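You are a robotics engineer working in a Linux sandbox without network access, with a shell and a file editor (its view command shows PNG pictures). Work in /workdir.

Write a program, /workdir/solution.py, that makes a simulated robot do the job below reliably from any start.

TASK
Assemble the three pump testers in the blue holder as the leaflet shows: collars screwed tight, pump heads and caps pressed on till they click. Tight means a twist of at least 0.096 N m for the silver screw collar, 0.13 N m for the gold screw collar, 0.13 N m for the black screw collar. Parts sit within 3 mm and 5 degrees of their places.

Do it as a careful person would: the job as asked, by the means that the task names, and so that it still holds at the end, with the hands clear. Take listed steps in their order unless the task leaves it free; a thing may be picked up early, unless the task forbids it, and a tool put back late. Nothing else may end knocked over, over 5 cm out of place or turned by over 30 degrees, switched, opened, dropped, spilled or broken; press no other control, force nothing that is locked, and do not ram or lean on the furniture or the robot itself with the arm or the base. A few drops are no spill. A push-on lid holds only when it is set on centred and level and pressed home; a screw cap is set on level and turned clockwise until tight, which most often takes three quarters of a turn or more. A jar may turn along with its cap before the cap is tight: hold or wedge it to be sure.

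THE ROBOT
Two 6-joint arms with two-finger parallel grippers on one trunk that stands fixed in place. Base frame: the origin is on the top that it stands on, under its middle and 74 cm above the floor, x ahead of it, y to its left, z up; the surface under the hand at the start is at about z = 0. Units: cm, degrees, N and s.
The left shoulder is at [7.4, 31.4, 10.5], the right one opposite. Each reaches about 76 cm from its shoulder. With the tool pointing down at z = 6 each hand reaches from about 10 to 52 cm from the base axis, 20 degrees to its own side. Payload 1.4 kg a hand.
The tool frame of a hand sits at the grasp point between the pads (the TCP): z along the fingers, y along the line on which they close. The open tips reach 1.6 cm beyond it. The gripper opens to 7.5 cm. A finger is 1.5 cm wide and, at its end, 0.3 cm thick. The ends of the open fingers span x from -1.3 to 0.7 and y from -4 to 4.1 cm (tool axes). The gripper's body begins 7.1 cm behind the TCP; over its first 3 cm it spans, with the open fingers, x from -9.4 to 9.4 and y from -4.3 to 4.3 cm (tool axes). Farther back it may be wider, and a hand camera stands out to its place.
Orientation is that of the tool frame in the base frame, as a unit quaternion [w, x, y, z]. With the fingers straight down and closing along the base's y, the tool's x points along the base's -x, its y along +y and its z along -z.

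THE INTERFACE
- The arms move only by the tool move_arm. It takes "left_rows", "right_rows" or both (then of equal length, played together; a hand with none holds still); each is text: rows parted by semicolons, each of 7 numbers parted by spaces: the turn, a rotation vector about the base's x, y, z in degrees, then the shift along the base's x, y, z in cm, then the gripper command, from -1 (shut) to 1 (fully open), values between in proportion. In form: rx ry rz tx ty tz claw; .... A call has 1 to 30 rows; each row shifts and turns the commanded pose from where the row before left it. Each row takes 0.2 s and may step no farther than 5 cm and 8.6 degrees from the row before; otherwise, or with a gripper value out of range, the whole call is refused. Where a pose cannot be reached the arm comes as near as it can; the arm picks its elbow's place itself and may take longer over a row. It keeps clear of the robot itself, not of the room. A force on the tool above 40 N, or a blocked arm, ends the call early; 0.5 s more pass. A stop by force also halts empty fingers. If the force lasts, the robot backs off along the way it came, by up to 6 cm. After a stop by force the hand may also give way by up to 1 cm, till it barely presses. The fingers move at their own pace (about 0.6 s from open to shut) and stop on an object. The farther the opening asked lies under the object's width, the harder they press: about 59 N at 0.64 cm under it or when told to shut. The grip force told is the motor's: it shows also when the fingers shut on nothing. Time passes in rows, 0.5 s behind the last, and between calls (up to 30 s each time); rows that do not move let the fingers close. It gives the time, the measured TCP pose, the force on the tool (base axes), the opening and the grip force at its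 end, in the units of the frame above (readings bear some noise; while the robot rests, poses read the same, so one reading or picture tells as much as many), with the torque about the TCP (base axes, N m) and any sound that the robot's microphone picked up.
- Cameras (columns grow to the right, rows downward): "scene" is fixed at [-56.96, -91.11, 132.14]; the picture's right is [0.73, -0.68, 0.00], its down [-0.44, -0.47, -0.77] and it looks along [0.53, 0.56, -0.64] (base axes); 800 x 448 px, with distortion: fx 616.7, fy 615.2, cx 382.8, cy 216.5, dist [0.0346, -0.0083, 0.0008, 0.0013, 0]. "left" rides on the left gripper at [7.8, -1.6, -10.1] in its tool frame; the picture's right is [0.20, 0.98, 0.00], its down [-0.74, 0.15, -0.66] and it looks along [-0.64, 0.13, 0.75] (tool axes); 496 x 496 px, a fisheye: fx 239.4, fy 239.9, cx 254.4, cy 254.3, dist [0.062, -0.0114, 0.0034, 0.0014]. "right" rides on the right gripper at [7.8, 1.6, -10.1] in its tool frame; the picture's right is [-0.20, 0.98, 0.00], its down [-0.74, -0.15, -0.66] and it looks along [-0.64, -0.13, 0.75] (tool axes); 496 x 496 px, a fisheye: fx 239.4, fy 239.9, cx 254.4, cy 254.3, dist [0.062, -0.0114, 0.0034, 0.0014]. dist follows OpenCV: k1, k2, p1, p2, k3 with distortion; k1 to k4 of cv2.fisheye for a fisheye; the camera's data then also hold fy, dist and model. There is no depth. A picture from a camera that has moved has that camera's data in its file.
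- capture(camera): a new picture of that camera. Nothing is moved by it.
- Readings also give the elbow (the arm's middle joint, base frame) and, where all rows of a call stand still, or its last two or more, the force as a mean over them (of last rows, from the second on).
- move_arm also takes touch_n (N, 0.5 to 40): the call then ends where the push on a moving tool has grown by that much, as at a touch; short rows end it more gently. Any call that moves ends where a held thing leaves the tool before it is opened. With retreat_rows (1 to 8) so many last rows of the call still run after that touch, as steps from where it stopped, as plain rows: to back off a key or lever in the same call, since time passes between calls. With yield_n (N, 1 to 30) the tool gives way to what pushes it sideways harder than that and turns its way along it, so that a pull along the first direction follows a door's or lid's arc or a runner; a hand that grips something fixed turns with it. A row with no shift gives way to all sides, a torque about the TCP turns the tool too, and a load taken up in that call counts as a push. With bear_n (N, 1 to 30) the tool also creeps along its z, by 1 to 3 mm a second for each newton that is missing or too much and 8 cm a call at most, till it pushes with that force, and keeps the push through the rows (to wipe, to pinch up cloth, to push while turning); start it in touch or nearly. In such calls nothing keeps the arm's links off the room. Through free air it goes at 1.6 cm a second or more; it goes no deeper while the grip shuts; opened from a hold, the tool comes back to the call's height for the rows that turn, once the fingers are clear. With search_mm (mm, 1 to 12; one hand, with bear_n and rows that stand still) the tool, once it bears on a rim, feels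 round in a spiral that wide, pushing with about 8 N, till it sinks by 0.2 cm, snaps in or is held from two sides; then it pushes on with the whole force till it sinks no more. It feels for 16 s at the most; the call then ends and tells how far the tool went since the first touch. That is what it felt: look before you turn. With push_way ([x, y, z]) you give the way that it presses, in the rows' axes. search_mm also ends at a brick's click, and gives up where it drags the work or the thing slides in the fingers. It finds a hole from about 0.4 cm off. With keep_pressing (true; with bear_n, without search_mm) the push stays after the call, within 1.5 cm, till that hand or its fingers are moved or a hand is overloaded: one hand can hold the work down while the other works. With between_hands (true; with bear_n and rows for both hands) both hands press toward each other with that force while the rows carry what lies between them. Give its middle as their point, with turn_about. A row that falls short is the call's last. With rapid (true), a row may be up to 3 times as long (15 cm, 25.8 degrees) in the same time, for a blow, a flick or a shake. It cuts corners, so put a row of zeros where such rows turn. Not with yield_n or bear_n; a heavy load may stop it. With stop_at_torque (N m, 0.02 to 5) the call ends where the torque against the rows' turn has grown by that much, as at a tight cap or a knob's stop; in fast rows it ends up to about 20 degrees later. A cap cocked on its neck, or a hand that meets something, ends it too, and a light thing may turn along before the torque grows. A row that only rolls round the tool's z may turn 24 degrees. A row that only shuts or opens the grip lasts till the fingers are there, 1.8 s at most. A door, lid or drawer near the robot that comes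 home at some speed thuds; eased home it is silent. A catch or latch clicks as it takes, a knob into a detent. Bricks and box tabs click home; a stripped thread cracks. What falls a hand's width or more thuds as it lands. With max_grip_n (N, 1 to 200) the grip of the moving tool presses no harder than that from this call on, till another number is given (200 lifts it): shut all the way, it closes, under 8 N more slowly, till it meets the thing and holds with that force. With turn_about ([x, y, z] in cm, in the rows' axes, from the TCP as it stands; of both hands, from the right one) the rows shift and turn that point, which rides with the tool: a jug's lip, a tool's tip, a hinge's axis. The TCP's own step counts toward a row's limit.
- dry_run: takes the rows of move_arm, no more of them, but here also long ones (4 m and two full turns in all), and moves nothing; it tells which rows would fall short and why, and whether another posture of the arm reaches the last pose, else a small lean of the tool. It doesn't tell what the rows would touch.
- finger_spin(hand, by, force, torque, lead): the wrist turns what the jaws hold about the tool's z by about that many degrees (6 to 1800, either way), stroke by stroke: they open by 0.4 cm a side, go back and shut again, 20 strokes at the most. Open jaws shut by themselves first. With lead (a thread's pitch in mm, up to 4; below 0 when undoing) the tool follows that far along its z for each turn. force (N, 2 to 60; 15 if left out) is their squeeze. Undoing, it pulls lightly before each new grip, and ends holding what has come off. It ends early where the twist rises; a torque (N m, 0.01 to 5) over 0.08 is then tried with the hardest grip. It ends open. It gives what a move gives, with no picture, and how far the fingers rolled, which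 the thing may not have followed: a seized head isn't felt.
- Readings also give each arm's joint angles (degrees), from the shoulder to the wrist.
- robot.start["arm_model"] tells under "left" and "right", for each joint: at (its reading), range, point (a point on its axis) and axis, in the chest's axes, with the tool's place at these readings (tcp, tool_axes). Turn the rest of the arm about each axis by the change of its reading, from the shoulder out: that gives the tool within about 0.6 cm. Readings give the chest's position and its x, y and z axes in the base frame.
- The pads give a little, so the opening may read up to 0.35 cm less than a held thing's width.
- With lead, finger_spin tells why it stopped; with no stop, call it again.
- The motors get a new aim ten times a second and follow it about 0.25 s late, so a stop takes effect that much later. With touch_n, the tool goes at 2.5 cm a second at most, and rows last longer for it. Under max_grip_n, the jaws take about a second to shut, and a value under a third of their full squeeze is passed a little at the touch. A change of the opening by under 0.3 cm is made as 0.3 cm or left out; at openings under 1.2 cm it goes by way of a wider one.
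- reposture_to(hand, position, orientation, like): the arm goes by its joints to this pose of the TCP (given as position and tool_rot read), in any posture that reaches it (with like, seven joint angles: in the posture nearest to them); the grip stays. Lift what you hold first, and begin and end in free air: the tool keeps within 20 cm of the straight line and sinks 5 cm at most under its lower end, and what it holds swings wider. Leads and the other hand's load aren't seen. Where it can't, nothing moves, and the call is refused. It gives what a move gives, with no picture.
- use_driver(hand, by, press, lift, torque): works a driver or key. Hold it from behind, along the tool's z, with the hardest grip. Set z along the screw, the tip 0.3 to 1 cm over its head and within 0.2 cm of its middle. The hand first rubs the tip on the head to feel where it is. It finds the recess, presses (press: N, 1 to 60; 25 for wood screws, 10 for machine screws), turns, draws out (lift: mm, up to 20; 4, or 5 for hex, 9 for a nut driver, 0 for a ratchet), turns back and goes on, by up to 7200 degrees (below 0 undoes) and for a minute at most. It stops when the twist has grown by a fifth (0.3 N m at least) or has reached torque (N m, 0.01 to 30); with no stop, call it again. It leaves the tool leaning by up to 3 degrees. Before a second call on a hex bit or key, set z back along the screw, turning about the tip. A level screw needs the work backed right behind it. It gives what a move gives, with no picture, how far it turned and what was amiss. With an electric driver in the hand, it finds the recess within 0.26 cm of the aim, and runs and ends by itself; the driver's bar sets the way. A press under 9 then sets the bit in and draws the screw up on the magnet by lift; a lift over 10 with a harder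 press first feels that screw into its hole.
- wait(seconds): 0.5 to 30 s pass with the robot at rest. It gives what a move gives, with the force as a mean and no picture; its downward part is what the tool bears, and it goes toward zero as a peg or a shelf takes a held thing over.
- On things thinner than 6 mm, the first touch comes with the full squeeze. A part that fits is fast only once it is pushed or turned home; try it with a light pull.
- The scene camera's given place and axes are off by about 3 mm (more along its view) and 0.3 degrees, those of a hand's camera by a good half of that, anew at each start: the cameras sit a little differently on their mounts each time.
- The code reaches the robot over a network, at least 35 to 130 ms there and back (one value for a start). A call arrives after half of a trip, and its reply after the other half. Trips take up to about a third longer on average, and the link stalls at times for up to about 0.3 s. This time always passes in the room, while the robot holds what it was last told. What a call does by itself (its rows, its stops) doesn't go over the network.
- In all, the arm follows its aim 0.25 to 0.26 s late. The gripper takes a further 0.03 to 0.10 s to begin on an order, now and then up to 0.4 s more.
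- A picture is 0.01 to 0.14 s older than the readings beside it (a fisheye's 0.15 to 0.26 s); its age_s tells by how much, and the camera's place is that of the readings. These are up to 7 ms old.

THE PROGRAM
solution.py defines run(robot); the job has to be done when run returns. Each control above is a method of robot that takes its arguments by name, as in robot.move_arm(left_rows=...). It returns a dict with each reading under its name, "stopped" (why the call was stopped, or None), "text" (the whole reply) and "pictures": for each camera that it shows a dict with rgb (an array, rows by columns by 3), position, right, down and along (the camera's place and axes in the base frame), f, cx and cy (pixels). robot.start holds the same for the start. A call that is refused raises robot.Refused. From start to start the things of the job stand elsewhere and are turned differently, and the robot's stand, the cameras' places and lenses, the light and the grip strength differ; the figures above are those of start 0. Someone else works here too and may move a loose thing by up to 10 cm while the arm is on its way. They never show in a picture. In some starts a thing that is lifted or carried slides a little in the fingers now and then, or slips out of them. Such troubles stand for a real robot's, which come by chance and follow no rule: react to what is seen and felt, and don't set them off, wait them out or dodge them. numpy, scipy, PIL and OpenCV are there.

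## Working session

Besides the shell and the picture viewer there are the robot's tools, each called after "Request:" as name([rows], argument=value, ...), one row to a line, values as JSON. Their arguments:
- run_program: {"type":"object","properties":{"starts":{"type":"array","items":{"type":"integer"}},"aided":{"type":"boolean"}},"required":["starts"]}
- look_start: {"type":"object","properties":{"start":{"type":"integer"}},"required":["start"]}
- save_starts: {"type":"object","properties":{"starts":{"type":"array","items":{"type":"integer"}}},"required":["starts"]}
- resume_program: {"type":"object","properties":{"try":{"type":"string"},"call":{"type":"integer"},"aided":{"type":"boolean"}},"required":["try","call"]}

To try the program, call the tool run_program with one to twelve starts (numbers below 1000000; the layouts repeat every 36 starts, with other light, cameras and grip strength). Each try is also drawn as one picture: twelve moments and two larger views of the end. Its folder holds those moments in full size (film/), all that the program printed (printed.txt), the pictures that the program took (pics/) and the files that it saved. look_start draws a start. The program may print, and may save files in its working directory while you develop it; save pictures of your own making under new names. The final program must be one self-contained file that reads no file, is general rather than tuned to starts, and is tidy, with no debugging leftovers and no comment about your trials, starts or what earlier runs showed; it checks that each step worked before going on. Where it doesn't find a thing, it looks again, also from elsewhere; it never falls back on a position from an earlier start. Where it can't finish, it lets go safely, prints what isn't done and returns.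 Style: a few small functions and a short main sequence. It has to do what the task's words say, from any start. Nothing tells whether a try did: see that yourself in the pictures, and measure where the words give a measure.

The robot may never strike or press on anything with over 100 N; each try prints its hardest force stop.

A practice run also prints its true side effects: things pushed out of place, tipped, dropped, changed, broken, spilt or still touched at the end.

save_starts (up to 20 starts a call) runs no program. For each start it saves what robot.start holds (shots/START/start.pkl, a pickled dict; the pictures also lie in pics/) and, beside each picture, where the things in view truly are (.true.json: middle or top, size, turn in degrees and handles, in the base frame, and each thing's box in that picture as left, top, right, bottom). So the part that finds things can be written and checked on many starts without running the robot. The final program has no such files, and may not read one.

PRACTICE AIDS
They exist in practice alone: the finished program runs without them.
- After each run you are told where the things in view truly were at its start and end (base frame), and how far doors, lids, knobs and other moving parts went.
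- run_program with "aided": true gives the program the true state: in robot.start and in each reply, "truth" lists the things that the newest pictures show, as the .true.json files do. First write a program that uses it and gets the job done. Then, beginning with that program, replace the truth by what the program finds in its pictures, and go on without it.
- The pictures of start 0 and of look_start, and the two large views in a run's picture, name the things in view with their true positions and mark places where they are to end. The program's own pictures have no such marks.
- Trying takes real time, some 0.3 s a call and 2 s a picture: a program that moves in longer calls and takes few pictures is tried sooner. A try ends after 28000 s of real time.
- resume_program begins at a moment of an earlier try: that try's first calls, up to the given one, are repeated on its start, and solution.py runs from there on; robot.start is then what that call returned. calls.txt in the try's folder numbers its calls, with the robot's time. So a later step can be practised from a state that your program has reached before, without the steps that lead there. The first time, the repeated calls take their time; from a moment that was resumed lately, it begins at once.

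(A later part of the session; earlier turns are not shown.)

```bash
cd /workdir; cat src/c_cell.py src/d_parts.py
```

```text
# ---------------------------------------------------------------- the work station

@dataclass(frozen=True)
class Tester:
    """Sizes of the parts of one tester, and where its pocket and its pump are."""
    bottle: str
    colour: str
    pump: str
    pocket_y: float
    rack_y: float
    width: float
    height: float
    pump_length: float
    neck: float
    collar: float
    head: float
    twist: float


TESTERS = (Tester("serum", "silver", "short", 8.5, 25, 3.0, 8.2, 9.9, 1.8, 2.45, 1.5, 0.096),
           Tester("foundation", "gold", "medium", 0.0, 37, 3.5, 9.2, 10.9, 2.1, 2.75, 1.65, 0.13),
           Tester("cleanser", "black", "long", -8.5, 31, 4.2, 10.6, 12.3, 2.4, 3.05, 1.8, 0.13))

# The holder's frame lies on the table under its middle pocket; the pump rack is bolted beside it.
HOLDER_TOP, POCKET_FLOOR, RACK_X, RACK_TOP = 3.3, 0.6, 6.4, 10.7
HOLDER_FACE = (-4.83, 3.61, -13.02, 13.02)
HOLDER_MARKS = np.vstack([outline(rectangle(*HOLDER_FACE, HOLDER_TOP), (14, 40, 14, 40))] + [
    outline(rectangle(-s, s, t.pocket_y - s, t.pocket_y + s, HOLDER_TOP), [7] * 4, -1)
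    for t in TESTERS for s in [t.width / 2 + 0.04]])
HOLDER_CORNERS = grid(HOLDER_FACE[:2], HOLDER_FACE[2:], (POCKET_FLOOR, HOLDER_TOP))
LEAN = turn(1, 30 * DEG)
LEAFLET = [Solid(vec(7.6, 0, 13.2), vec(0.3, 21, 15.3), 0, LEAN), box((0, -21, 0), (19.3, 21, 0.4)),
           box((9, -13, 0), (17, 13, 14))]
STATION = [box((-4.87, -13, 0), (3.66, 13, HOLDER_TOP)), box((-4.87, -15.3, 0), (3.66, 15.3, 0.3)),
           box((-3.6, -14.9, 0), (2.4, 14.9, 0.8)), box((4.3, 21.4, 9.5), (8.5, 40.6, RACK_TOP)),
           box((4.4, 21.9, 0), (8.4, 22.8, 10)), box((4.4, 39.2, 0), (8.4, 40.1, 10)),
           box((4.1, 19.7, 0), (8.6, 42.3, 0.3)), box((5.6, 20, 0), (7.2, 42, 0.8)),
           Solid(vec(21.1, 23, 13.2), vec(0.3, 21, 15.3), 0, LEAN.T), box((9.3, 2, 0), (28.6, 44, 0.25))]
STATION += [Solid(vec(16.2, y, 10), vec(1.8, 0.3, 10.6), 0, turn(1, 0.26)) for y in (10.4, 35.6)]
IRONING_BOARD = [box((-10, 60.5, 0), (28, 120, 14.5)), box((-4, 76, 0), (30, 88, 29))]
PARKED = vec(55, -42, 120, 55, 90, 0) * DEG


class Cell:
    """What the robot knows: its arms, the holder's pose, the leaflet and the parts."""

    def __init__(self, robot):
        self.robot = robot
        self.arms = [Arm(robot, name) for name in SIDE]
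        self.holder, self.leaflet, self.parts, self.views = None, None, [], []
        self.unexplored = [box((x, y - w, 0), (70, y + w, 11)) for x, y, w in ((21, 0, 99), (2, 0, 15), (2, 70, 25), (2, -70, 25))]

    def frame(self, holder=None):
        x, y, yaw = self.holder if holder is None else holder
        return vec(x, y, 0), turn(2, yaw)

    def furniture(self, arm=None):
        """What stands fixed, but for the arm's own column; a leaflet not found yet counts wherever it may be."""
        solids = ROBOT_SOLIDS + [solid.moved(*self.frame()) for solid in STATION + IRONING_BOARD]
        solids += [post(*other.shoulder[:2], 5, 0.5 if other is arm else 14) for other in self.arms]
        leaflets = [self.leaflet] if self.leaflet is not None else [vec(34.5, self.holder[1] - y, 0) for y in (20, 29)]
        return solids + [solid.moved(*self.frame(leaflet)) for leaflet in leaflets for solid in LEAFLET]

    def solids(self, arm, without=()):
        """All that an arm has to keep clear of; the other arm counts as parked."""
        other = self.arms[arm is self.arms[0]]
        centres, radii = arm_balls(other.shoulder, parked(other)[None], vec(-1, 0, -6, 11)[None])
        balls = [post(*c[:2], r, c[2] + r, c[2] - r) for c, r in zip(centres[0, ::2], radii[::2])]
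        return self.furniture(arm) + self.unexplored + self.part_solids(without) + balls

    def part_solids(self, without=()):
        return [solid for part in self.parts if part.p is not None and part not in without for solid in part.solids()]

    def take_turn(self, arm):
        """Parks the other arm."""
        for other in self.arms:
            if other is not arm:
                self.park(other)

    def park(self, arm):
        if np.abs(arm.joints() - parked(arm)).max() > 8 * DEG:
            arm.travel(*forward(arm.shoulder, parked(arm)), self.solids(arm))


def parked(arm):
    return PARKED * vec(arm.side, 1, 1, 1, 1, 1)


def top_view(view, image, xs, ys, z):
    """An image as seen from above on the level plane z; rows go with x and columns with y."""
    return sample(image, view.project(np.stack(np.broadcast_arrays(xs[:, None], ys, z), -1)))


def find_holder(cell):
    """Leans the arms back, which lifts them off the table, and looks round for the holder's blue top."""
    xs, ys = np.arange(10, 50, 0.25), np.arange(-55, 55, 0.25)
    blue = np.zeros((len(xs), len(ys)), np.float32)
    for arm in cell.arms:
        arm.swing(arm.aim - vec(0, 28, 0, 0, 0, 0) * DEG)
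    for bearing in (-40, -10, 20):
        for arm in cell.arms:
            arm.swing(vec(bearing * arm.side, -42, 120, 55, 90, 0) * DEG)
            view = arm.look()
            blue = np.maximum(blue, top_view(view, np.float32(blueness(view.rgb) > 0.08), xs, ys, 2.6))
        cover = cv2.blur(blue, (104, 36))
        i, j = np.unravel_index(cv2.GaussianBlur(cover, (0, 0), 3).argmax(), cover.shape)
        if cover[i, j] > 0.6:
            cell.holder = vec(xs[i] + 0.6, ys[j], 0)
            for arm in cell.arms:
                arm.swing(parked(arm))
            return
    raise Trouble("the blue holder is not to be seen")


def in_camera(marks, R, t):
    return (marks - np.array([t, np.zeros(3), np.zeros(3)])) @ R


def nudged(view, x):
    return view.R @ exp(x[:3]), view.t + x[3:]


def fit_blue_patch(cell, view, sigma):
    """Nudges a view's pose till the holder's outline covers the blue patch in the picture."""
    p, R = cell.frame()
    _, labels, stats, middles = cv2.connectedComponentsWithStats(np.uint8(cv2.blur(blueness(view.rgb), (3, 3)) > 0.1))
    if len(stats) < 2:
        return np.zeros(6)
    best = 1 + np.argmax(stats[1:, 4] / (1 + (norm(middles[1:] - view.project(p + 3 * UP)) / 50) ** 2))
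    border = max(cv2.findContours(np.uint8(labels == best), cv2.RETR_EXTERNAL, cv2.CHAIN_APPROX_NONE)[0], key=len)
    rays = view.rays(border[::4, 0])

    def outside(x):
        Rc, t = nudged(view, x)
        corners = unit((HOLDER_CORNERS @ R.T + p - t) @ Rc)
        hull = corners[cv2.convexHull(np.float32(corners[:, :2] / corners[:, 2:]), returnPoints=False)[:, 0]]
        sides = unit(np.cross(hull, np.roll(hull, 1, 0)))
        return 120 * (rays @ (sides.T * np.sign(sides @ corners.mean(0)))).min(1)

    x = np.zeros(6)
    for robust in (20, 5, 1):
        x = solve(outside, x, sigma, np.zeros(6), robust, 5)[0]
    return x


def fit_holder(cell, view, sigma, x=np.zeros(6), reaches=(4, 2.5, 2.5)):
    """Nudges a view's pose onto the edges of the holder's top; gives the nudge and the edge points that fit."""
    p, R = cell.frame()
    marks = HOLDER_MARKS @ R.T + np.array([p, np.zeros(3), np.zeros(3)])
    marks = marks[unhidden(cell, view, marks[:, 0])]
    if len(marks) < 30:
        return x, []
    for reach in reaches:
        at, normal = edge_normals(view, in_camera(marks, *nudged(view, x)))
        colours = profiles(view.rgb, at, normal, reach)
        top = np.median(colours[:, -8:], 1)
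        change = norm(colours - top[:, None])
        offset, strength = steepest((change[:, :-6] - change[:, 6:])[:, 5:-5], reach)
        good = (strength > 4) & (blueness(top) > 0.08)
        edges = np.c_[(marks[:, 0] - p) @ R, at + offset[:, None] * normal, normal][good]
        x = solve(lambda x: edge_misses(view, *nudged(view, x), edges, (p, R)) / 0.4,
                  x, sigma, np.zeros(6), reach / 2.5, 3)[0]
    return x, edges[np.abs(edge_misses(view, *nudged(view, x), edges, (p, R))) < 0.6]


def edge_misses(view, Rc, t, edges, frame):
    """Pixels by which points of a thing miss their edges; rows of `edges` are (point, pixel, normal)."""
    seen = view.lens((edges[:, :3] @ frame[1].T + frame[0] - t) @ Rc)
    return ((seen - edges[:, 3:5]) * edges[:, 5:]).sum(1)


def behind(solids, eye, points):
    """Which points are hidden from an eye by solids."""
    line = points[None] if eye is None else eye + np.linspace(0.1, 0.97, 40)[:, None, None] * (points - eye)
    hidden = np.zeros(len(points), bool)
    for solid in solids:
        hidden |= (solid.distance(line) < 0.15).any(0)
    return hidden


def past_hand(arm, width, X):
    """Which points (in the frame of the arm's camera) are in the picture and not behind the hand."""
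    t, M = arm.camera_mount()
    balls = np.vstack([hand_balls(arm.side, width)[len(BOOM):], arm.load])
    centres = (balls[:, :3] - t) @ M
    apart = np.arccos(np.clip(unit(X) @ unit(centres).T, -1, 1)) - np.arcsin(balls[:, 3] / norm(centres))
    framed = (unit(X)[..., 2] > 0.45) & (np.abs(unit(X)[..., :2]).max(-1) < 0.815)
    return framed & ((apart > 0.015) | (norm(X)[..., None] < norm(centres) - balls[:, 3])).all(-1)


def unhidden(cell, view, points, without=()):
    clear = past_hand(view.arm, view.width, (points - view.t) @ view.R)
    return clear & ~behind(cell.part_solids(without), view.t, points)


def matching_rays(views):
    """Rows (i, j, ray in view i, ray in view j) for the features that pairs of views share."""
    features, rows = [], [np.zeros((0, 8))]
    for view in views:
        grey = cv2.cvtColor(np.uint8(view.rgb), cv2.COLOR_RGB2GRAY)
        points, looks = cv2.SIFT_create(600, contrastThreshold=0.02).detectAndCompute(grey, None)
        rays = view.rays(np.array([point.pt for point in points]) - 0.25)
        clear = past_hand(view.arm, view.width, 60 * rays)
        features.append((rays[clear], unit(looks[clear])))
    for i, j in combinations(range(len(views)), 2):
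        unlike = 1 - features[i][1] @ features[j][1].T
        best, second = np.partition(unlike, 1, 1)[:, :2].T
        a, b = features[i][0], features[j][0][unlike.argmin(1)]
        u, v = a @ views[i].R.T, b @ views[j].R.T
        good = (best < 0.56 * second) & (np.abs(skew(u, v, views[i].t - views[j].t)) < 1.5 * DEG) & ((u * v).sum(1) > 0.7)
        if good.sum() >= 4:
            rows.append(np.c_[np.tile([i, j], (len(a), 1)), a, b][good][:40])
    return np.vstack(rows)


def skew(u, v, baseline):
    """The angle by which rays from two eyes miss each other."""
    a, b = np.cross(unit(baseline), u), np.cross(unit(baseline), v)
    return (a * v).sum(1) / np.sqrt((a * a + b * b).sum(1) + 1e-9)


def calibrate(cell, matches=np.zeros((0, 8))):
    """Fits both arms' calibrations and the holder's pose to its edges and to matching features."""
    motors = np.array([view.motors for view in cell.views])
    i, j = matches[:, :2].T.astype(int)

    def cameras(x):
        Rc, t = np.zeros((len(motors), 3, 3)), np.zeros((len(motors), 3))
        for arm, calibration in zip(cell.arms, x[3:].reshape(2, -1)):
            own = np.array([view.arm is arm for view in cell.views])
            Rc[own], t[own] = arm.camera(motors[own], calibration)
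        return Rc, t

    def misses(x):
        Rc, t = cameras(x)
        u, v = (np.einsum("nij,nj->ni", Rc[k], ray) for k, ray in ((i, matches[:, 2:5]), (j, matches[:, 5:])))
        return np.concatenate([skew(u, v, t[i] - t[j]) / (0.3 * DEG)] + [
            edge_misses(view, Rc[k], t[k], view.edges[::3], cell.frame(x[:3])) / 1.2
            for k, view in enumerate(cell.views) if len(view.edges)])

    x = np.r_[cell.holder, cell.arms[0].calibration, cell.arms[1].calibration]
    sigma = np.r_[2, 2, 0.3 * DEG, CALIBRATION_SIGMA, CALIBRATION_SIGMA]
    for robust in (30, 4, 1):
        x = solve(misses, x, sigma, np.r_[x[:2], 0, CALIBRATION_MEAN, CALIBRATION_MEAN], robust, 2)[0]
    cell.holder = x[:3]
    for arm, calibration in zip(cell.arms, x[3:].reshape(2, -1)):
        arm.calibration = calibration
    for view, Rc, t in zip(cell.views, *cameras(x)):
        view.R, view.t = Rc, t


def sight_holder(cell, view):
    """Finds the holder's edges in a picture taken from a pose that may be well off."""
    sigma = np.repeat([3 * DEG, 1.2], 3)
    fits = [fit_holder(cell, view, sigma, x, (8, 5, 3, 2.5, 2.5))[1] for x in (np.zeros(6), fit_blue_patch(cell, view, sigma))]
    edges = max(fits, key=len)
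    view.edges = edges if len(edges) >= 120 else []
    return len(view.edges) > 0


def viewpoints(cell, arm, margin, useful):
    """Free tool poses at random for which `useful` holds, with the poses of the camera there."""
    r, bearing, z, yaw, tilt = RANDOM.uniform((14, -1.75, 13, -1.7, -0.1), (60, 1.75, 36, 1.7, 1.2), (40000, 5)).T
    p = np.c_[r * np.cos(bearing), r * np.sin(bearing), z] + arm.shoulder * vec(1, 1, 0)
    R = attitude(bearing + yaw, tilt)
    t, M = arm.camera_mount()
    poses = p, R, R @ M, p + R @ t
    kept = np.flatnonzero(arm.slack(inverse(arm.shoulder, p, R)) > 3 * DEG)
    kept = kept[useful(poses[2][kept], poses[3][kept])][:1200]
    kept = kept[arm.room(p[kept], R[kept], arm.hand(), cell.solids(arm)) > margin]
    return [values[kept] for values in poses]


def calibrate_arm(cell, arm, wanted=6):
    """Looks at the holder from postures as unlike each other as can be."""
    cell.take_turn(arm)
    centre, axes = cell.frame()
    corners = HOLDER_CORNERS[1::2] @ axes.T + centre

    def shows_holder(Rc, t):
        rays = unit((corners - t[:, None]) @ Rc)
        return ((rays[..., 2] > 0.58) & (rays[..., 1] < -0.13)).all(1) & (t[:, 2] > 0.5 * norm(t - centre))

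    p, R, _, t = viewpoints(cell, arm, 3.4, shows_holder)
    distance = norm(t - centre)
    q = inverse(arm.shoulder, p, R) * vec(1, 1, 1, 1, 1, 0.6)
    novelty, seen = np.full(len(q), 1.5), 0
    for _ in range(2 * wanted if len(q) else 0):
        i = np.argmax(novelty - 0.03 * distance)
        novelty = np.minimum(novelty, norm(q - q[i]))
        arm.travel(p[i], R[i], cell.solids(arm))
        cell.views.append(arm.look())
        if sight_holder(cell, cell.views[-1]):
            seen += 1
            calibrate(cell)
        if seen == wanted:
            break
    if seen < 3:
        raise Trouble(f"the {arm.name} camera cannot make out the holder")


TABLE = grid(np.arange(2, 52, 3.0), np.arange(-75, 73, 3.0), [1.0])


def sight(arm, Rc, t, points):
    """How well points show (0 to 1) from poses of an arm's camera, if only its hand is in the way."""
    X = (points - t[:, None]) @ Rc
    rays = unit(X)
    clear = (rays[..., 1] < -0.12) & (rays[..., 2] > 0.52) & (np.abs(rays[..., :2]).max(-1) < 0.8)
    return clear * np.clip((t[:, None, 2] / norm(X) - 0.35) * 3, 0, 1) * np.clip((62 - norm(X)) / 25, 0, 1)


def survey(cell, arm, points, most=8):
    """Takes pictures till the points have been seen well from two sides, as far as the arm can."""
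    cell.take_turn(arm)
    fixed = cell.furniture() + cell.part_solids()
    points = points[~behind(fixed, None, points)]
    p, R, Rc, t = viewpoints(cell, arm, 2.6, lambda Rc, t: sight(arm, Rc, t, points[::9]).sum(1) > 0.5)
    quality = sight(arm, Rc, t, points)
    views = []
    while len(views) < most:
        need = np.full(len(points), 2.2)
        for view in cell.views + views:
            need -= sight(view.arm, view.R[None], view.t[None], points)[0] * ~behind(fixed, view.t, points)
        near = np.min([norm(t - view.t) for view in cell.views + views], 0)
        gain = np.minimum(quality, np.maximum(need, 0)) @ np.maximum(need, 0) * np.clip(near / 10, 0, 1)
        i = np.argmax(gain)
        if gain[i] < 0.015 * len(points):
            break
        quality[i] = 0
        arm.travel(p[i], R[i], cell.solids(arm))
        views.append(arm.look())
    cell.views += views


# ---------------------------------------------------------------- the parts

KINDS = ("bottle", "pump", "collar", "head", "cap")
NECK_HEIGHT, FLANGE = 1.7, 0.15


def circle(radius, z):
    """Points round a level circle, with its directions there."""
    R = turn(2, np.linspace(0, 2 * np.pi, int(8 * radius) + 8, endpoint=False))
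    return np.stack([radius * R[..., 0] + z * UP, R[..., 1]], 1)


@dataclass(eq=False)
class Part:
    """A part with its pose: z runs up its axis from its seat, x points to its label or nozzle."""
    kind: str
    tester: Tester
    p: np.ndarray = None
    R: np.ndarray = None

    def __str__(self):
        return f"{self.tester.bottle} {self.kind}"

    def sections(self):
        """Rows (radius, bottom, top) up the axis; a bottle's first is square."""
        t = self.tester
        return {"bottle": [(t.width / 2, 0, t.height - NECK_HEIGHT), (t.neck / 2, t.height - NECK_HEIGHT, t.height)],
                "pump": [(0.15, 2.7 - t.pump_length, -2), (0.5, -2, 0), (t.neck / 2 - 0.05, 0, FLANGE),
                         (0.57, FLANGE, 1.5), (0.25, 1.5, 2.7)],
                "collar": [(t.collar / 2 + 0.15, 0, 0.5), (t.collar / 2, 0.5, 1.8)],
                "head": [(t.head / 2, 0, 1.6)],
                "cap": [(t.collar / 2 + 0.22, 0, 5)]}[self.kind]

    def rings(self):
        """Rows (radius, height) of the circles that show on it besides its sections' rims."""
        t, r = self.tester, self.sections()[0][0]
        return {"bottle": [(t.neck / 2 - 0.33, t.height)], "collar": [(0.66, 1.8)],
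                "cap": [(r, 0.95), (r - 0.27, 5)]}.get(self.kind, [])

    @property
    def middle(self):
        return self.p + self.R[:, 2] * (self.sections()[0][1] + self.sections()[-1][2]) / 2

    @property
    def on_table(self):
        return self.middle[2] < (self.tester.height / 2 + 0.3 if self.kind == "bottle" else 3)

    def covers(self, points, margin):
        """Which points (in its own frame) lie within it, or less than a margin outside."""
        inside = np.zeros(points.shape[:-1], bool)
        for k, (r, foot, top) in enumerate(self.sections()):
            out = np.abs(points[..., :2]).max(-1) if (self.kind, k) == ("bottle", 0) else norm(points[..., :2])
            inside |= (out < r + margin) & (points[..., 2] > foot - margin) & (points[..., 2] < top + margin)
        return inside

    def marks(self, eye):
        """Points on the edges that it shows to an eye, and the directions of these edges."""
        eye = (eye - self.p) @ self.R
        rows = [circle(r, z) for r, z in self.rings()]
        for k, (r, foot, top) in enumerate(self.sections()):
            heights = np.linspace(foot, top, int(2 * (top - foot)) + 3)[1:-1]
            if (self.kind, k) == ("bottle", 0):
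                rows += [outline(rectangle(-r, r, -r, r, z), [6] * 4)[:, :2] for z in (foot, top)]
                sides = grid((0.05 - r, r - 0.05), (0.05 - r, r - 0.05))
            else:
                rows += [circle(r, foot), circle(r, top)]
                a = np.arctan2(eye[1], eye[0]) + vec(-1, 1) * np.arccos(min(r / norm(eye[:2]), 1))
                sides = r * np.c_[np.cos(a), np.sin(a)]
            rows.append([((*side, z), UP) for side in sides for z in heights])
        points, ways = np.vstack(rows).transpose(1, 0, 2)
        rays = points + np.geomspace(0.1, 9, 14)[:, None, None] * unit(eye - points)
        shown = ~self.covers(rays, -0.02).any(0)
        return points[shown] @ self.R.T + self.p, ways[shown] @ self.R.T

    def patches(self, eye):
        """Its paints, each with points that show this paint to an eye."""
        t, r = self.tester, self.sections()[0][0]
        rings = {"bottle": [(t.bottle, 0.6 * r, 1), (t.bottle, 0.4 * r, t.height - 1.2)],
                 "pump": [(t.colour, 0.3, 0.8), ("silver", 0.3, -1)],
                 "collar": [(t.colour, 0.65 * r, 0.6), (t.colour, 0.8 * r, 1.6)],
                 "head": [(t.colour, 0.45 * r, 0.6), (t.colour, 0.45 * r, 1.4)],
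                 "cap": [(t.colour, r, 0.45), ("silver", 0.6 * r, 2.7)]}[self.kind]
        for paint, radius, z in rings:
            ring = circle(radius, 0)[:, 0] @ self.R.T
            facing = ring[np.argsort(ring @ (self.p - eye))[:7]] if radius == r else ring
            yield paint, self.p + self.R[:, 2] * z + facing

    def stances(self, upset):
        """The ways in which it may rest on the table: as it was laid out, or after a fall."""
        lying = list(turn(2, np.arange(0, 360, 20) * DEG) @ turn(1, np.pi / 2))
        standing = list(turn(2, np.arange(0, 90, 15) * DEG)) if self.kind == "bottle" else [np.eye(3)]
        if not upset:
            return lying if self.kind == "cap" else standing
        return lying + {"bottle": standing, "pump": []}.get(self.kind, standing + [turn(0, np.pi)])

    def resting(self, spot, R):
        """A copy that rests with its middle over a spot on the table."""
        sections = np.array(self.sections())
        foot, top = sections[0, 1], sections[-1, 2]
        height = (top - foot) / 2 if abs(R[2, 2]) > 0.5 else sections[:, 0].max()
        return Part(self.kind, self.tester, vec(*spot[:2], height) - R[:, 2] * (foot + top) / 2, R)

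    def go(self, other):
        self.p, self.R = other.p, other.R

    def moved(self, motion):
        """A copy, shifted and turned about its middle."""
        R = exp(motion[3:])
        return Part(self.kind, self.tester, self.middle + motion[:3] + R @ (self.p - self.middle), R @ self.R)

    def solids(self):
        solids = [post(0, 0, r, top, foot) for r, foot, top in self.sections()]
        if self.kind == "bottle":
            solids[0] = Solid(solids[0].centre, solids[0].half + solids[0].radius * vec(1, 1, 0))
        return [solid.moved(self.p, self.R) for solid in solids]

    def balls(self):
        """Balls (x, y, z, radius) in the part's own frame that cover it."""
        wide = 1.3 if self.kind == "bottle" else 1
        return np.array([(0, 0, z, r * wide) for r, foot, top in self.sections()
                         for z in np.linspace(foot + 0.6 * r, top - 0.3 * r, int((top - foot) / 1.2) + 1)])

    def grasps(self):
        """Rows (height, width, twist) of the places where fingers can hold it; the first serves for seating it."""
        t, wide = self.tester, 2 * self.sections()[0][0]
        return {"bottle": [(t.height - 3.2, wide, 0), (t.height - 0.8, t.neck, 0)], "pump": [(1.1, 1.14, 0)],
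                "collar": [(1.3, t.collar, 0)], "head": [(1.1, wide, 0)],
                "cap": [(3.6, wide, 0), (2, wide, 0), (2.5, 5, np.pi / 2)]}[self.kind]

    def seated(self, cell):
        """A copy at its place in the finished tester."""
        t = self.tester
        mouth = POCKET_FLOOR + t.height
        z = {"bottle": POCKET_FLOOR, "pump": mouth, "collar": mouth - 1.3, "head": mouth + 1.8, "cap": mouth - 0.9}[self.kind]
        p, R = cell.frame()
        return Part(self.kind, t, p + R @ vec(0, t.pocket_y, z), R)

    @property
    def depth(self):
        """How far it has to be lifted off its seat to come free."""
        return {"bottle": 2.7, "pump": self.tester.pump_length - 2.7, "collar": 4.1, "head": 0.6, "cap": 4.6}[self.kind]

    def racked(self, cell):
        """A copy of a pump at its place in the rack."""
        p, R = cell.frame()
        return Part(self.kind, self.tester, p + R @ vec(RACK_X, self.tester.rack_y, RACK_TOP), R)
```

```bash
cd /workdir; cat src/e_sight.py src/f_plan.py
```

```text
# ---------------------------------------------------------------- seeing the parts

# Shades (see below) of the bottles, of the metal and plastic parts and of the holder, less those of the wood.
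PAINTS = {"serum": (-0.8, -1.05, -1.6), "foundation": (-0.2, 0.5, -0.15), "cleanser": (-0.3, -1.4, 0.8),
          "silver": (-0.15, -0.7, -0.17), "gold": (-0.45, 1.5, 0.63), "black": (-1.2, -0.75, -0.22),
          "wood": (-0.1, 0, 0), "blue": (-0.7, -2.9, -0.2)}
PAINT_SPREAD = vec(0.4, 0.4, 0.22)
MOTIONS = np.eye(6)


def shades(rgb):
    """Brightness, redness over blueness, and greenness, on a logarithmic scale."""
    return np.log(rgb + 8) @ np.float32([[1, 9, -7], [1, 0, 14], [1, -9, -7]]) / 3


def edge_field(view):
    """How sharply an edge stands out at each pixel, as a vector at twice the edge's angle."""
    if view.field is None:
        image = cv2.GaussianBlur(shades(view.rgb) * np.float32([1, 0.4, 0.3]), (0, 0), 0.7)
        gx, gy = (cv2.Scharr(image, cv2.CV_32F, *order) / 32 for order in ((1, 0), (0, 1)))
        energy = cv2.GaussianBlur((gx * gx + gy * gy).sum(2), (0, 0), 2.5) + 0.025 ** 2
        view.field = np.dstack([(gy * gy - gx * gx).sum(2), -2 * (gx * gy).sum(2)]) / energy[..., None]
    return view.field


def wood_shade(view):
    if view.wood is None:
        seen = shades(view.rgb[10:300:5, ::5]).reshape(-1, 3)
        wooden = seen[(seen[:, 1] > 0.9) & (seen[:, 0] > 3.8)]
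        view.wood = np.median(wooden, 0) if len(wooden) > 60 else vec(4.9, 1.3, 0.2)
    return view.wood


def visible(view, points, hiding):
    return past_hand(view.arm, view.width, (points - view.t) @ view.R) & ~behind(hiding, view.t, points)


def edge_fit(part, view, motions, hiding=()):
    """How well the part's edges agree with a picture after each small motion (shift, turn)."""
    points, ways = part.marks(view.t)
    shown = visible(view, points, hiding)
    if shown.sum() < 8:
        return np.zeros(len(motions))
    points, ways = points[shown], ways[shown]
    way = unit(view.project(points + 0.01 * ways) - view.project(points))
    doubled = np.c_[way[:, 0] ** 2 - way[:, 1] ** 2, 2 * way[:, 0] * way[:, 1]]
    moved = (points - part.middle) @ exp(motions[:, 3:]).transpose(0, 2, 1) + part.middle + motions[:, None, :3]
    fits = np.tanh(0.6 * (sample(edge_field(view), view.project(moved)) * doubled).sum(-1))
    return fits.sum(1) / max(len(points), len(shown) / 2)


def fit(part, view, ranges, steps, hiding=()):
    """The part moved, by up to the given motions either way, to where it fits a picture best; and how well."""
    ranges = np.array(ranges)
    for _ in range(3):
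        motions = grid(*[np.linspace(-1, 1, n) for n in steps]) @ ranges
        scores = edge_fit(part, view, motions, hiding)
        part = part.moved(motions[scores.argmax()])
        ranges, steps = ranges * 1.5 / (np.array(steps)[:, None] - 1), [5] * len(steps)
    return part, scores.max()


def paint_share(view, paint, points):
    seen = shades(sample(view.rgb, view.project(points))) - wood_shade(view)
    likeness = 1 / (1 + norm((seen[:, None] - list(PAINTS.values())) / PAINT_SPREAD) ** 2) ** 2
    return np.mean(likeness[:, list(PAINTS).index(paint)] / likeness.sum(1))


def paint_fit(part, view):
    """How well a picture shows the part's own colours at its place, and wood beside it (0 to 1)."""
    own = np.prod([paint_share(view, *patch) ** 0.5 for patch in part.patches(view.t)])
    ring = circle(part.sections()[0][0] + 1.2, 0)[:, 0] + part.middle * vec(1, 1, 0)
    return own * (0.65 + 0.35 * paint_share(view, "wood", ring[np.argsort(norm(ring - view.t))[:len(ring) // 2]]))


def label_evidence(bottle, view, hiding):
    """How much a picture speaks for the labels, with their red strips, being on the bottle's x faces."""
    r, evidence = bottle.tester.width / 2, 0.0
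    strips = grid(bottle.tester.height - 4.6 + vec(-0.4, 0, 0.4, 1.3), np.linspace(0.7 - r, r - 0.7, 7), [r])[:, ::-1]
    for k, R in enumerate(bottle.R @ turn(2, np.arange(4) * np.pi / 2)):
        points = strips @ R.T + bottle.p
        facing = unit(view.t - points[10]) @ R[:, 0]
        if facing > 0.2 and visible(view, points, hiding).mean() > 0.8:
            red, green, _ = np.log(sample(view.rgb, view.project(points)) + 8).T
            redness = np.median((red - green).reshape(4, 7), 1)
            evidence += (-1) ** k * facing * np.clip((redness[:3].max() - redness[3] - 0.2) / 0.15, -1, 2)
    return evidence


def band_evidence(cap, view, hiding):
    """How much a picture speaks for the band round the cap's open end being where its pose has it."""
    ring = circle(cap.sections()[0][0], 0)[:, 0] @ cap.R.T
    facing = ring[np.argsort(ring @ (cap.p - view.t))[:7]]
    points = cap.p + facing + vec(0.55, 1.5, 3.5, 4.45)[:, None, None] * cap.R[:, 2]
    if visible(view, points.reshape(-1, 3), hiding).mean() < 0.9:
        return 0.0
    steps = np.minimum(norm(np.diff(shades(sample(view.rgb, view.project(points))), axis=0)), 0.8).mean(1)
    return 8 * (steps[0] - steps[2]) * norm(np.cross(unit(view.t - cap.middle), cap.R[:, 2])) ** 4


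def orient(cell, part, views):
    """Settles which faces of a bottle bear the labels, or which end of a cap is open; gives how sure that is."""
    test = {"bottle": label_evidence, "cap": band_evidence}.get(part.kind)
    hiding, evidence = cell.furniture() + cell.part_solids([part]), 0.0
    for view in best_views(views, part.middle, hiding, 8) if test else ():
        seen, score = fit(part, view, 0.6 * MOTIONS[:2], (9, 9), hiding)
        evidence += test(seen, view, hiding) * np.clip(3 * score, 0, 1) * 25 / norm(view.t - part.p)
    if evidence < 0:
        part.go(part.moved(np.r_[0, 0, 0, part.R[:, 2] * np.pi / 2 if part.kind == "bottle" else part.R[:, 0] * np.pi]))
    return abs(evidence) if test else np.inf


def oddness(views, xs, ys):
    """A map of how unlike bare wood the table looks in all pictures that show it."""
    points = np.stack(np.broadcast_arrays(xs[:, None], ys, 0.9), -1)
    total, weight = np.zeros((2, len(xs), len(ys)))
    for view in views:
        seen = shades(sample(cv2.GaussianBlur(view.rgb, (0, 0), 0.8), view.project(points)))
        wooden = np.float32(norm((seen - wood_shade(view)) / vec(0.55, 0.6, 0.3)) < 1)[..., None]
        around = cv2.blur(seen * wooden, (31, 31)) / (cv2.blur(wooden, (31, 31))[..., None] + 1e-6)
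        quality = sight(view.arm, view.R[None], view.t[None], points.reshape(-1, 3)).reshape(total.shape)
        total += quality * np.log(cv2.blur(np.minimum(norm(seen - around), 0.6), (3, 3)) + 0.02)
        weight += quality
    return np.float32(np.exp(total / (weight + 1e-9)) * (weight > 0.05))


def table_map(cell, views):
    xs, ys = np.arange(2, 56, 0.25), cell.holder[1] + np.arange(-58, 57, 0.25)
    return oddness(views, xs, ys), grid(xs, ys, [0.3]).reshape(len(xs), len(ys), 3)


def find_leaflet(cell):
    """Fits the leaflet's lower edge and its free corner to where the bare wood ends."""
    odd, points = table_map(cell, cell.views)
    edge = np.vstack([grid([-1.5], np.arange(-20, 20.0), [0]), grid(np.arange(0, 4, 0.5), [-21.7], [0])])
    inward = np.where(edge[:, 1:2] > -21, vec(0.8, 0, 0), vec(0, 0.8, 0))
    poses = grid(np.arange(2, 20, 0.4), np.arange(-33, -16, 0.5), np.arange(-12, 12, 1) * DEG) + cell.holder

    def level(marks):
        at = marks @ turn(2, -poses[:, 2]) + poses[:, None] * vec(1, 1, 0)
        return np.minimum(sample(odd, 4 * (at - points[0, 0])[..., 1::-1]), 0.3).mean(1)

    cell.leaflet = poses[np.argmax(level(edge + inward) - level(edge - inward))]


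def odd_spots(cell, views, known):
    """Places on the table where something lies that is none of the known solids."""
    odd, points = table_map(cell, views)
    taken = np.min([solid.distance(points) for solid in known], 0) < 0.9
    odd[taken] = 0.05
    blobs = cv2.GaussianBlur(odd, (0, 0), 2) + cv2.GaussianBlur(odd, (0, 0), 5) - 1.5 * cv2.GaussianBlur(odd, (0, 0), 11)
    peaks = (blobs == maximum_filter(blobs, 15)) & (blobs > 0.1) & ~taken
    return points[peaks][np.argsort(-blobs[peaks])][:45]


def best_views(views, point, hiding, count=5):
    worth = [sight(view.arm, view.R[None], view.t[None], point[None])[0, 0] / norm(view.t - point) for view in views]
    ranked = (views[i] for i in np.argsort(worth)[::-1] if worth[i] > 0)
    return list(islice((view for view in ranked if not behind(hiding, view.t, point[None])[0]), count))


def weigh(part, views, reach):
    """The part shifted to where it fits several pictures best, each with some slack; and how well."""
    offsets = np.arange(-reach, reach + 0.01, 0.25)
    motions = grid(offsets, offsets) @ MOTIONS[:2]
    slack = 0.25 * norm(motions[:, None] - motions) ** 2
    fits = np.array([edge_fit(part, view, motions) - slack for view in views])
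    weights = [1 / norm(view.t - part.p) for view in views]
    scores = np.average(fits.max(2), 0, weights)
    best = scores.argmax()
    paints = [paint_fit(part.moved(motions[i]), view) for i, view in zip(fits[:, best].argmax(1), views)]
    return part.moved(motions[best]), (scores[best] + 0.45 * np.average(paints, 0, weights)) * (1 - 0.3 / len(views))


def recognise(part, spot, views, stances):
    """The best pose for a part near a spot on the table, and its score."""
    guesses = [part.resting(spot, R) for R in stances]
    if np.mean([paint_share(view, *list(guesses[0].patches(view.t))[1]) for view in views]) < 0.12:
        return None, 0.0
    best = max((weigh(guess, views[:3], 1.5) for guess in guesses), key=lambda found: found[1])[0]
    turns = (-10, -5, 0, 5, 10) if part.kind == "bottle" or abs(best.R[2, 2]) < 0.5 else (0,)
    return max((weigh(best.moved(MOTIONS[5] * a * DEG), views, 1) for a in turns), key=lambda found: found[1])


def find_parts(cell, parts, views, upset=False):
    """Gives poses to those parts that the pictures show on the table."""
    known, found, places = cell.furniture() + cell.part_solids(parts), [], []
    for spot in odd_spots(cell, views, known):
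        near = best_views(views, spot + UP, known)
        found += [(*recognise(part, spot, near, part.stances(upset)), part) for part in parts if near]
    found = [entry for entry in found if entry[1] > 0.25 and not behind(known, None, entry[0].middle[None])[0]]
    for guess, score, part in sorted(found, key=lambda entry: -entry[1]):
        place = next((place for place in places if norm(guess.middle - next(iter(place.values()))[0].middle) < 3), None)
        if place is None:
            places.append(place := {})
        place.setdefault(part, (guess, score))
    scores = np.array([[place.get(part, (None, 0))[1] for place in places] for part in parts])
    for i, j in zip(*linear_sum_assignment(scores, maximize=True)):
        if scores[i, j] > 0.36:
            parts[i].go(places[j][parts[i]][0])
            orient(cell, parts[i], views)


# ---------------------------------------------------------------- planning grasps

GRIP = vec(0, 0, 0.9)  # the point between the fingertips that holds a part
SPINS = np.arange(0, 360, 15) * DEG
PITCHES = np.arange(-125, 126, 5) * DEG
BEST_PITCH = {"bottle": 15, "pump": 30, "collar": 10, "head": 10, "cap": 55}
PLAY = 1.2  # how much wider than a part the fingers open


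@dataclass
class Move:
    """One carry: the arm, its hold on the part where it lies, and the part's next place with the spin there."""
    arm: Arm
    grasp: tuple
    pitch: float
    spin: float
    goal: Part
    goal_spin: float
    score: float


def tool_pose(part, grasp, spin, pitch):
    """The tool's pose when it holds a part."""
    R = part.R @ attitude(spin, pitch) @ turn(2, grasp[2])
    return part.p + part.R[:, 2] * grasp[0] - R @ GRIP, R


def hold_room(cell, arm, part, grasp, spin, pitch, rises, more=()):
    """How safe holds on a part are (0 to 1), at the given heights above its place."""
    p, R = tool_pose(part, grasp, spin, pitch)
    stack = [other for other in cell.parts if other.tester is part.tester and (
        other.kind == part.kind or other.p is not None and norm((other.p - part.p)[:2]) < 1)]
    hand, solids = hand_balls(arm.side, grasp[1] + PLAY), cell.solids(arm, stack) + list(more)
    hand = hand[hand[:, 3] > 0.46] if part.kind == "pump" else hand
    slack = np.min([arm.slack(inverse(arm.shoulder, p + UP * z, R)) for z in (-0.5, *rises)], 0)
    score = np.minimum(0.3 + slack / (9 * DEG), 1) * (slack > 0)
    for z in rises:
        left = score > 0
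        score[left] = np.minimum(score[left], (arm.room(p[left] + UP * z, R[left], hand, solids) + 0.25) / 1.65)
    return np.maximum(score, 0)


def hold_scores(cell, part, more=()):
    """How good each hold (arm, grasp, spin, pitch) on a part is, for taking it from its place or setting it there."""
    spin, pitch = grid(SPINS, PITCHES).T
    rise = 4 if part.on_table else part.depth + 1.2
    best = BEST_PITCH[part.kind] * DEG
    scores = np.zeros((2, len(part.grasps()), len(spin)))
    for (a, arm), (g, grasp) in product(enumerate(cell.arms), enumerate(part.grasps())):
        R = tool_pose(part, grasp, spin, pitch)[1]
        fits = (np.abs(R[:, 2, 1]) < 0.3) & (R[:, 2, 2] < 0.05) & (part.on_table or g == 0)
        fits &= np.cos(4 * spin) > 0.99 if (part.kind, g) == ("bottle", 0) else True
        fits &= np.abs(np.sin(pitch)) > 0.999 if grasp[2] else True
        if part.on_table:
            liking = (0.7 - 0.3 * R[:, 2, 2]) * (1 - np.abs(R[:, 2, 1])) * (1 - 0.15 * g)
        else:
            liking = np.maximum(1 - 0.7 * np.abs(pitch - best), 0.6 - 0.4 * np.abs(pitch + best))
        if fits.any():
            room = hold_room(cell, arm, part, grasp, spin[fits], pitch[fits], (0, rise / 2, rise), more)
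            scores[a, g, fits] = room * np.maximum(liking[fits], 0)
    return scores.reshape(2, -1, len(SPINS), len(PITCHES))


def best_move(cell, here, there, goal):
    """The move with the best hold that suits two places. A standing round part may arrive spun any way."""
    apart = np.subtract.outer(SPINS, SPINS)[..., None]
    alike = np.cos(2 * apart) > 0.99 if goal.kind == "bottle" else np.ones(apart.shape)
    here, there = here[:, :, :, None], there[:, :, None]
    both = (0.8 * np.minimum(here, there) + 0.2 * here * there) * alike
    arm, grasp, spin, goal_spin, pitch = np.unravel_index(both.argmax(), both.shape)
    return Move(cell.arms[arm], goal.grasps()[grasp], PITCHES[pitch], SPINS[spin], goal, SPINS[goal_spin], both.max())


def free_spots(cell, part, count=45):
    """Copies of a part that rest on the bare table, well away from all else."""
    spots = RANDOM.uniform((16, cell.holder[1] - 45, 1), (40, cell.holder[1] + 45, 1), (60 * count, 3))
    room = np.min([solid.distance(spots) for solid in cell.furniture() + cell.part_solids([part])], 0)
    stances = [part.R, part.R, np.eye(3)] + [turn(1, np.pi / 2)] * int(part.R[2, 2] < -0.5)
    spots = spots[np.argsort(-np.minimum(room, 7.5), kind="stable")][:count]
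    return [part.resting(spot, turn(2, RANDOM.uniform(0, 2 * np.pi)) @ stances[k % len(stances)])
            for k, spot in enumerate(spots)]


def direct_move(cell, part):
    seat = part.seated(cell)
    return best_move(cell, hold_scores(cell, part), hold_scores(cell, seat), seat)


def relay_move(cell, part, more=()):
    """The best move to a spot on the table from which the part is easier to seat."""
    seat, moves = part.seated(cell), []
    here, there = hold_scores(cell, part), hold_scores(cell, seat)
    for spot in free_spots(cell, part):
        at = hold_scores(cell, spot, more)
        moves.append(best_move(cell, here, at, spot))
        onward = best_move(cell, at, there, seat).score + 0.05 * at.max()
        moves[-1].score = 0.5 * min(moves[-1].score, onward) + 0.1 * moves[-1].score * onward
    return max(moves, key=lambda move: move.score)


def choose(cell, parts):
    """Of the parts of one step, the one that is best taken next, and its move."""
    options = [(part, direct_move(cell, part)) for part in parts]
    if max(move.score for _, move in options) < 0.42:
        options += [(part, relay_move(cell, part)) for part in parts if part.kind != "pump"]
    part, move = max(options, key=lambda option: option[1].score)
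    if move.score <= 0:
        raise Trouble(f"no way to take hold of the {part}")
    return part, move


def hemmed_in(cell):
    """A small part that is better moved out of its corner before the testers stand in the way, and that move."""
    testers = [solid for part in cell.parts for solid in part.seated(cell).solids()]
    for part in cell.parts:
        if part.kind != "bottle" and part.p is not None and part.on_table:
            later = hold_scores(cell, part, testers).max()
            if later < 0.4 and hold_scores(cell, part).max() > later + 0.12:
                return part, relay_move(cell, part, testers)
    return None
```

```bash
cd /workdir; cat dv.py aid.py xp.py solution.py build.sh; ls
```

```text
"""dev helpers: spy on the robot, checkpoints"""
import pickle, io, time, os, numpy as np
class Spy:
    def __init__(s, robot):
        s.robot=robot; s.start=robot.start; s.Refused=robot.Refused; s.n=0; s.log=[]; s.truth={}; s.clock=0; s.verbose=False
        s.note(robot.start)
    def note(s,r):
        t=r.get('truth')
        if t:
            for x in (t['things'] if isinstance(t,dict) else t): s.truth[x['name']]=dict(x,n=s.n)
        if 'clock' in r: s.clock=r['clock']
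    def __getattr__(s,name):
        if name.startswith('__'): raise AttributeError(name)
        f=getattr(s.robot,name)
        def call(**k):
            r=f(**k); s.n+=1; s.note(r)
            s.log.append(dict(n=s.n,name=name,args=k,r={a:b for a,b in r.items() if a!='pictures'}))
            if name!='capture':
                odd=[l for l in r['text'].split('\n') if l.strip() and not l.startswith(('left_','right_','chest','clock')) and 'joints allow' not in l]
                if odd or r['stopped']: print(f'  [{s.n} {s.clock}s]',{a:b for a,b in k.items() if 'rows' not in a},'|'.join(odd),'| stopped:',r['stopped'],flush=True)
            return r
        return call
class P(pickle.Pickler):
    def persistent_id(s,o): return 'robot' if isinstance(o,Spy) else None
    def reducer_override(s,o):
        if isinstance(o,np.ndarray) and o.dtype==np.float32 and o.ndim==3 and o.shape[2]==3 and o.shape[0]>400:
            import cv2
            return unpng,(cv2.imencode('.png',o.astype(np.uint8))[1].tobytes(),)
        return NotImplemented
def unpng(b):
    import cv2
    return cv2.imdecode(np.frombuffer(b,np.uint8),1).astype(np.float32)
def save(obj,path):
    with open(path,'wb') as f: P(f).dump(obj)
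def load(path,robot=None):
    class U(pickle.Unpickler):
        def persistent_load(s,i): return robot
    with open(path,'rb') as f: return U(f).load()
def checkpoint(cell,name,**extra):
    r=cell.robot
    save(dict(cell=cell,n=r.n,truth=r.truth,**extra),f'ck_{name}.pkl')
    print(f'CHECKPOINT {name} call {r.n} clock {r.clock}',flush=True)
def restore(path,robot):
    d=load(path,robot); robot.n=d['n']; robot.truth=d['truth']; return d
def dump(robot): pickle.dump(robot.log,open('log.pkl','wb'))
from core import *
NAMES={}
for t in TESTERS:
    NAMES.update({('bottle',t):f'{t.bottle} tester bottle',('pump',t):f'{t.pump} dip tube pump',('collar',t):f'{t.colour} screw collar',('head',t):f'{t.colour} pump head',('cap',t):f'{t.colour} rimmed cap'})
def name(part): return NAMES[part.kind,part.tester]
def true_holder(T): return vec(*T['short dip tube pump']['centre'][:2],0)-vec(6.4,25,0)
def regauge(cell,T):
    h=true_holder(T); d=h[:2]-cell.holder[:2]
    cell.holder[:2]+=d
    for a in cell.arms: a.calibration[22:24]+=d
    for v in cell.views: v.R,v.t=v.arm.camera(v.motors,v.arm.calibration)
def set_part(part,x,capyaw=None):
    c=np.array(x['centre'],float); part.R=turn(2,x['yaw']*DEG); part.p=vec(c[0],c[1],0)
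    if part.kind=='pump': part.p[2]=RACK_TOP
    if part.kind=='bottle': part.R=part.R@turn(2,np.pi/2)
    if part.kind=='cap':
        part.R=turn(2,x['yaw']*DEG if capyaw is None else capyaw)@turn(1,np.pi/2); part.p=vec(c[0],c[1],part.sections()[0][0])-2.5*part.R[:,2]
def fill(cell,T):
    cell.parts=[Part(k,t) for k in KINDS for t in TESTERS]
    for p in cell.parts:
        if name(p) in T: set_part(p,T[name(p)])
    if 'tester leaflet' in T:
        x=T['tester leaflet']; yaw=(x['yaw']+90)*DEG
        cell.leaflet=vec(x['centre'][0]-9.6*np.cos(yaw),x['centre'][1]-9.6*np.sin(yaw),yaw)
    cell.unexplored=[]
from core import *
import dv,aid,traceback,sys
from truth import truth
np.set_printoptions(linewidth=200,suppress=True,precision=2)
def show(arm,tag,p=None,R=None):
    P,Q=arm.pose(); r=arm.reply
    print(f'{tag} [{arm.robot.n}] p',P,*(('err',P-p,'rot',log(Q@R.T)/DEG) if p is not None else ()),'aim-m',forward(arm.nominal,arm.aim)[0]-forward(arm.nominal,arm.motors)[0],'F',arm.force,'M',arm.moment,'w',arm.width,r[arm.name+'_finger_force'],flush=True)
def snap(cell,arm,tag,part=None):
    v=arm.look(); cell.shots.append((tag,cell.robot.n,v))
    x=cell.robot.truth.get(aid.name(part)) if part else None
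    print('   snap',tag,cell.robot.n,*((x['centre'],x['yaw'],x['tilt'],x['foot_top_z'],'old' if x['n']!=cell.robot.n else '') if x else ()),flush=True)
    return v
def carried(arm,part,hold):
    p,R=arm.pose(); return p+R@hold[0],R@hold[1]
def xpick(cell,part,move,force,rise):
    arm=move.arm; cell.take_turn(arm)
    p,R=tool_pose(part,(part.p,part.R),move.spin,move.pitch)
    arm.opening=part.hold_width+1.6
    top=max(s[2] for s in part.sections())-part.hold_height+0.7+1 if part.kind!='cap' else 4
    arm.travel(p+UP*top,R,cell.solids(arm)); show(arm,'hover',p+UP*top,R)
    arm.settle(p+UP*top,R); show(arm,'settled',p+UP*top,R); snap(cell,arm,f'{part} over',part)
    arm.line(p+UP*0.3,R); show(arm,'down',p+UP*.3,R)
    arm.settle(p,R); show(arm,'settled',p,R); snap(cell,arm,f'{part} at',part)
    arm.grip(0,force); show(arm,'gripped',p,R); snap(cell,arm,f'{part} gripped',part)
    P,Q=arm.pose(); t=(part.p-P)@Q; t[1]=0; hold=(t,Q.T@part.R)
    b=part.balls(); arm.load=np.c_[b[:,:3]@hold[1].T+hold[0],b[:,3]]; arm.tip=hold[0]
    arm.line(P+UP*rise,Q); show(arm,'lifted',P+UP*rise,Q); snap(cell,arm,f'{part} lifted',part)
    slipped(cell,arm,part,hold)
    part.p=None
    return hold
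def slipped(cell,arm,part,hold):
    x=cell.robot.truth[aid.name(part)]; p,R=carried(arm,part,hold); S=np.array(part.sections()); mid=p+R[:,2]*(S[:,1].min()+S[:,2].max())/2
    d=x['centre']-mid; print('   believed',mid,'truth-believed',d)
    if x['n']==cell.robot.n and abs(d[2])>0.35:
        hold[0][:]+=d@arm.pose()[1]; arm.load[:,:3]+=d@arm.pose()[1]; print('   SLIP'); return True
def goal_pose(part,move,hold):
    R=move.goal[1]@attitude(move.goal_spin,move.pitch)
    return move.goal[0]-R@hold[0],R
def xhover(cell,part,move,hold,up):
    arm=move.arm; p,R=goal_pose(part,move,hold)
    arm.travel(p+UP*(up+0.6),R,cell.solids(arm)); show(arm,'hover',p+UP*(up+.6),R)
    for _ in range(2):
        arm.settle(p+UP*up,R); show(arm,'settled',p+UP*up,R); snap(cell,arm,f'{part} hover',part)
        if not slipped(cell,arm,part,hold): break
        p,R=goal_pose(part,move,hold)
    return p,R
def steps(arm,p,R,zs,free):
    for z in zs:
        m=arm.step(p+UP*z,R,z>free); show(arm,f'z{z:.2f} tipmiss {m}',p+UP*z,R)
def upgrade(cell,robot):
    cell.robot=robot
    for a in cell.arms:
        a.robot=robot; a.upright=getattr(a,'upright',None)
        if not hasattr(a,'bias'): a.bias,a.friction,a.doubt,a.tip=np.zeros(6),FRICTION.copy(),np.ones(6),np.zeros(3)
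def xrelease(cell,part,move,up=4):
    arm=move.arm; arm.grip(part.hold_width+1.6); arm.load=np.zeros((0,4)); arm.tip=np.zeros(3); show(arm,'released'); part.p,part.R=move.goal
    arm.shift(UP*up); show(arm,'up'); snap(cell,arm,f'{part} done',part)
def guard(f):
    def run(robot):
        robot=dv.Spy(robot)
        try: f(robot)
        except Exception: traceback.print_exc(file=sys.stdout)
        finally: dv.dump(robot)
    return run
def follow(arm,ps,Rs,force=0,pace=1.5,rest=0,**o):
    q=arm.to_motors(inverse(arm.shoulder,np.array(ps),np.array(Rs)))
    dq=np.diff(np.vstack([arm.motors,q]),axis=0) if len(q)<2 else np.gradient(q,axis=0)
    aims=q+arm.bias+np.tanh(dq/(0.05*DEG))*arm.friction+[arm.bearing(a,force) for a in q]
    return arm.play(np.clip(aims,LOWEST,HIGHEST),pace,rest,**o)
def arc(arm,axis,p,R,a0,a1,force=0,**o):
    a=np.linspace(a0,a1,max(3,int(abs(a1-a0)/(3*DEG))+1))
    T=turn(2,a); return follow(arm,axis+T@(p-axis),T@R,force,**o)
import sys;sys.path.insert(0,'/workdir')
from xp import *
import time
@guard
def run(robot):
    t0=time.process_time()
    cell=Cell(robot); find_holder(cell); print('rough',cell.holder,robot.clock)
    for arm in cell.arms:
        calibrate_arm(cell,arm); print(arm.name,cell.holder,[len(v.edges) for v in cell.views],robot.clock)
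        survey(cell,arm,TABLE[TABLE[:,1]*arm.side>-4])
    for v in cell.views:
        e=fit_holder(cell,v,np.repeat([0.5*DEG,0.3],3))[1]; v.edges=e if len(e)>100 else []
    calibrate(cell,matching_rays(cell.views))
    print('done',cell.holder,len(cell.views),robot.clock,'cpu',time.process_time()-t0)
    dv.checkpoint(cell,'survey')
cd /workdir; cat src/[a-z]_*.py > core.py
__pycache__
a.txt
aid.py
b.txt
build.sh
cal1.py
cell0.pkl
cell19.pkl
cell33.pkl
cell6.pkl
cell8.pkl
cell8r.pkl
cells
core.py
crop.py
dev.py
dv.py
edges.pkl
fake.py
geo.py
hold.py
kin.py
mkviews.py
mont.py
o1.txt
o2.txt
ov.py
pics
plotl.py
poses.pkl
poses2.pkl
runs
shots
shotsdb.py
solution.py
src
start0
t1.py
t2.py
t3.py
t4.py
t5.py
t6.py
t7.py
t8.py
t9.py
truth.py
u1.py
u10.py
u11.py
u12.py
u13.py
u2.py
u3.py
u4.py
u5.py
u6.py
u7.py
u8.py
u9.py
v
views.pkl
w1.py
w10.pkl
w10.py
w11.py
w12.py
w13.py
w14.py
w15.py
w2.py
w3.py
w4.py
w5.py
w6.py
w7.py
w8.py
w9.py
xp.py
```

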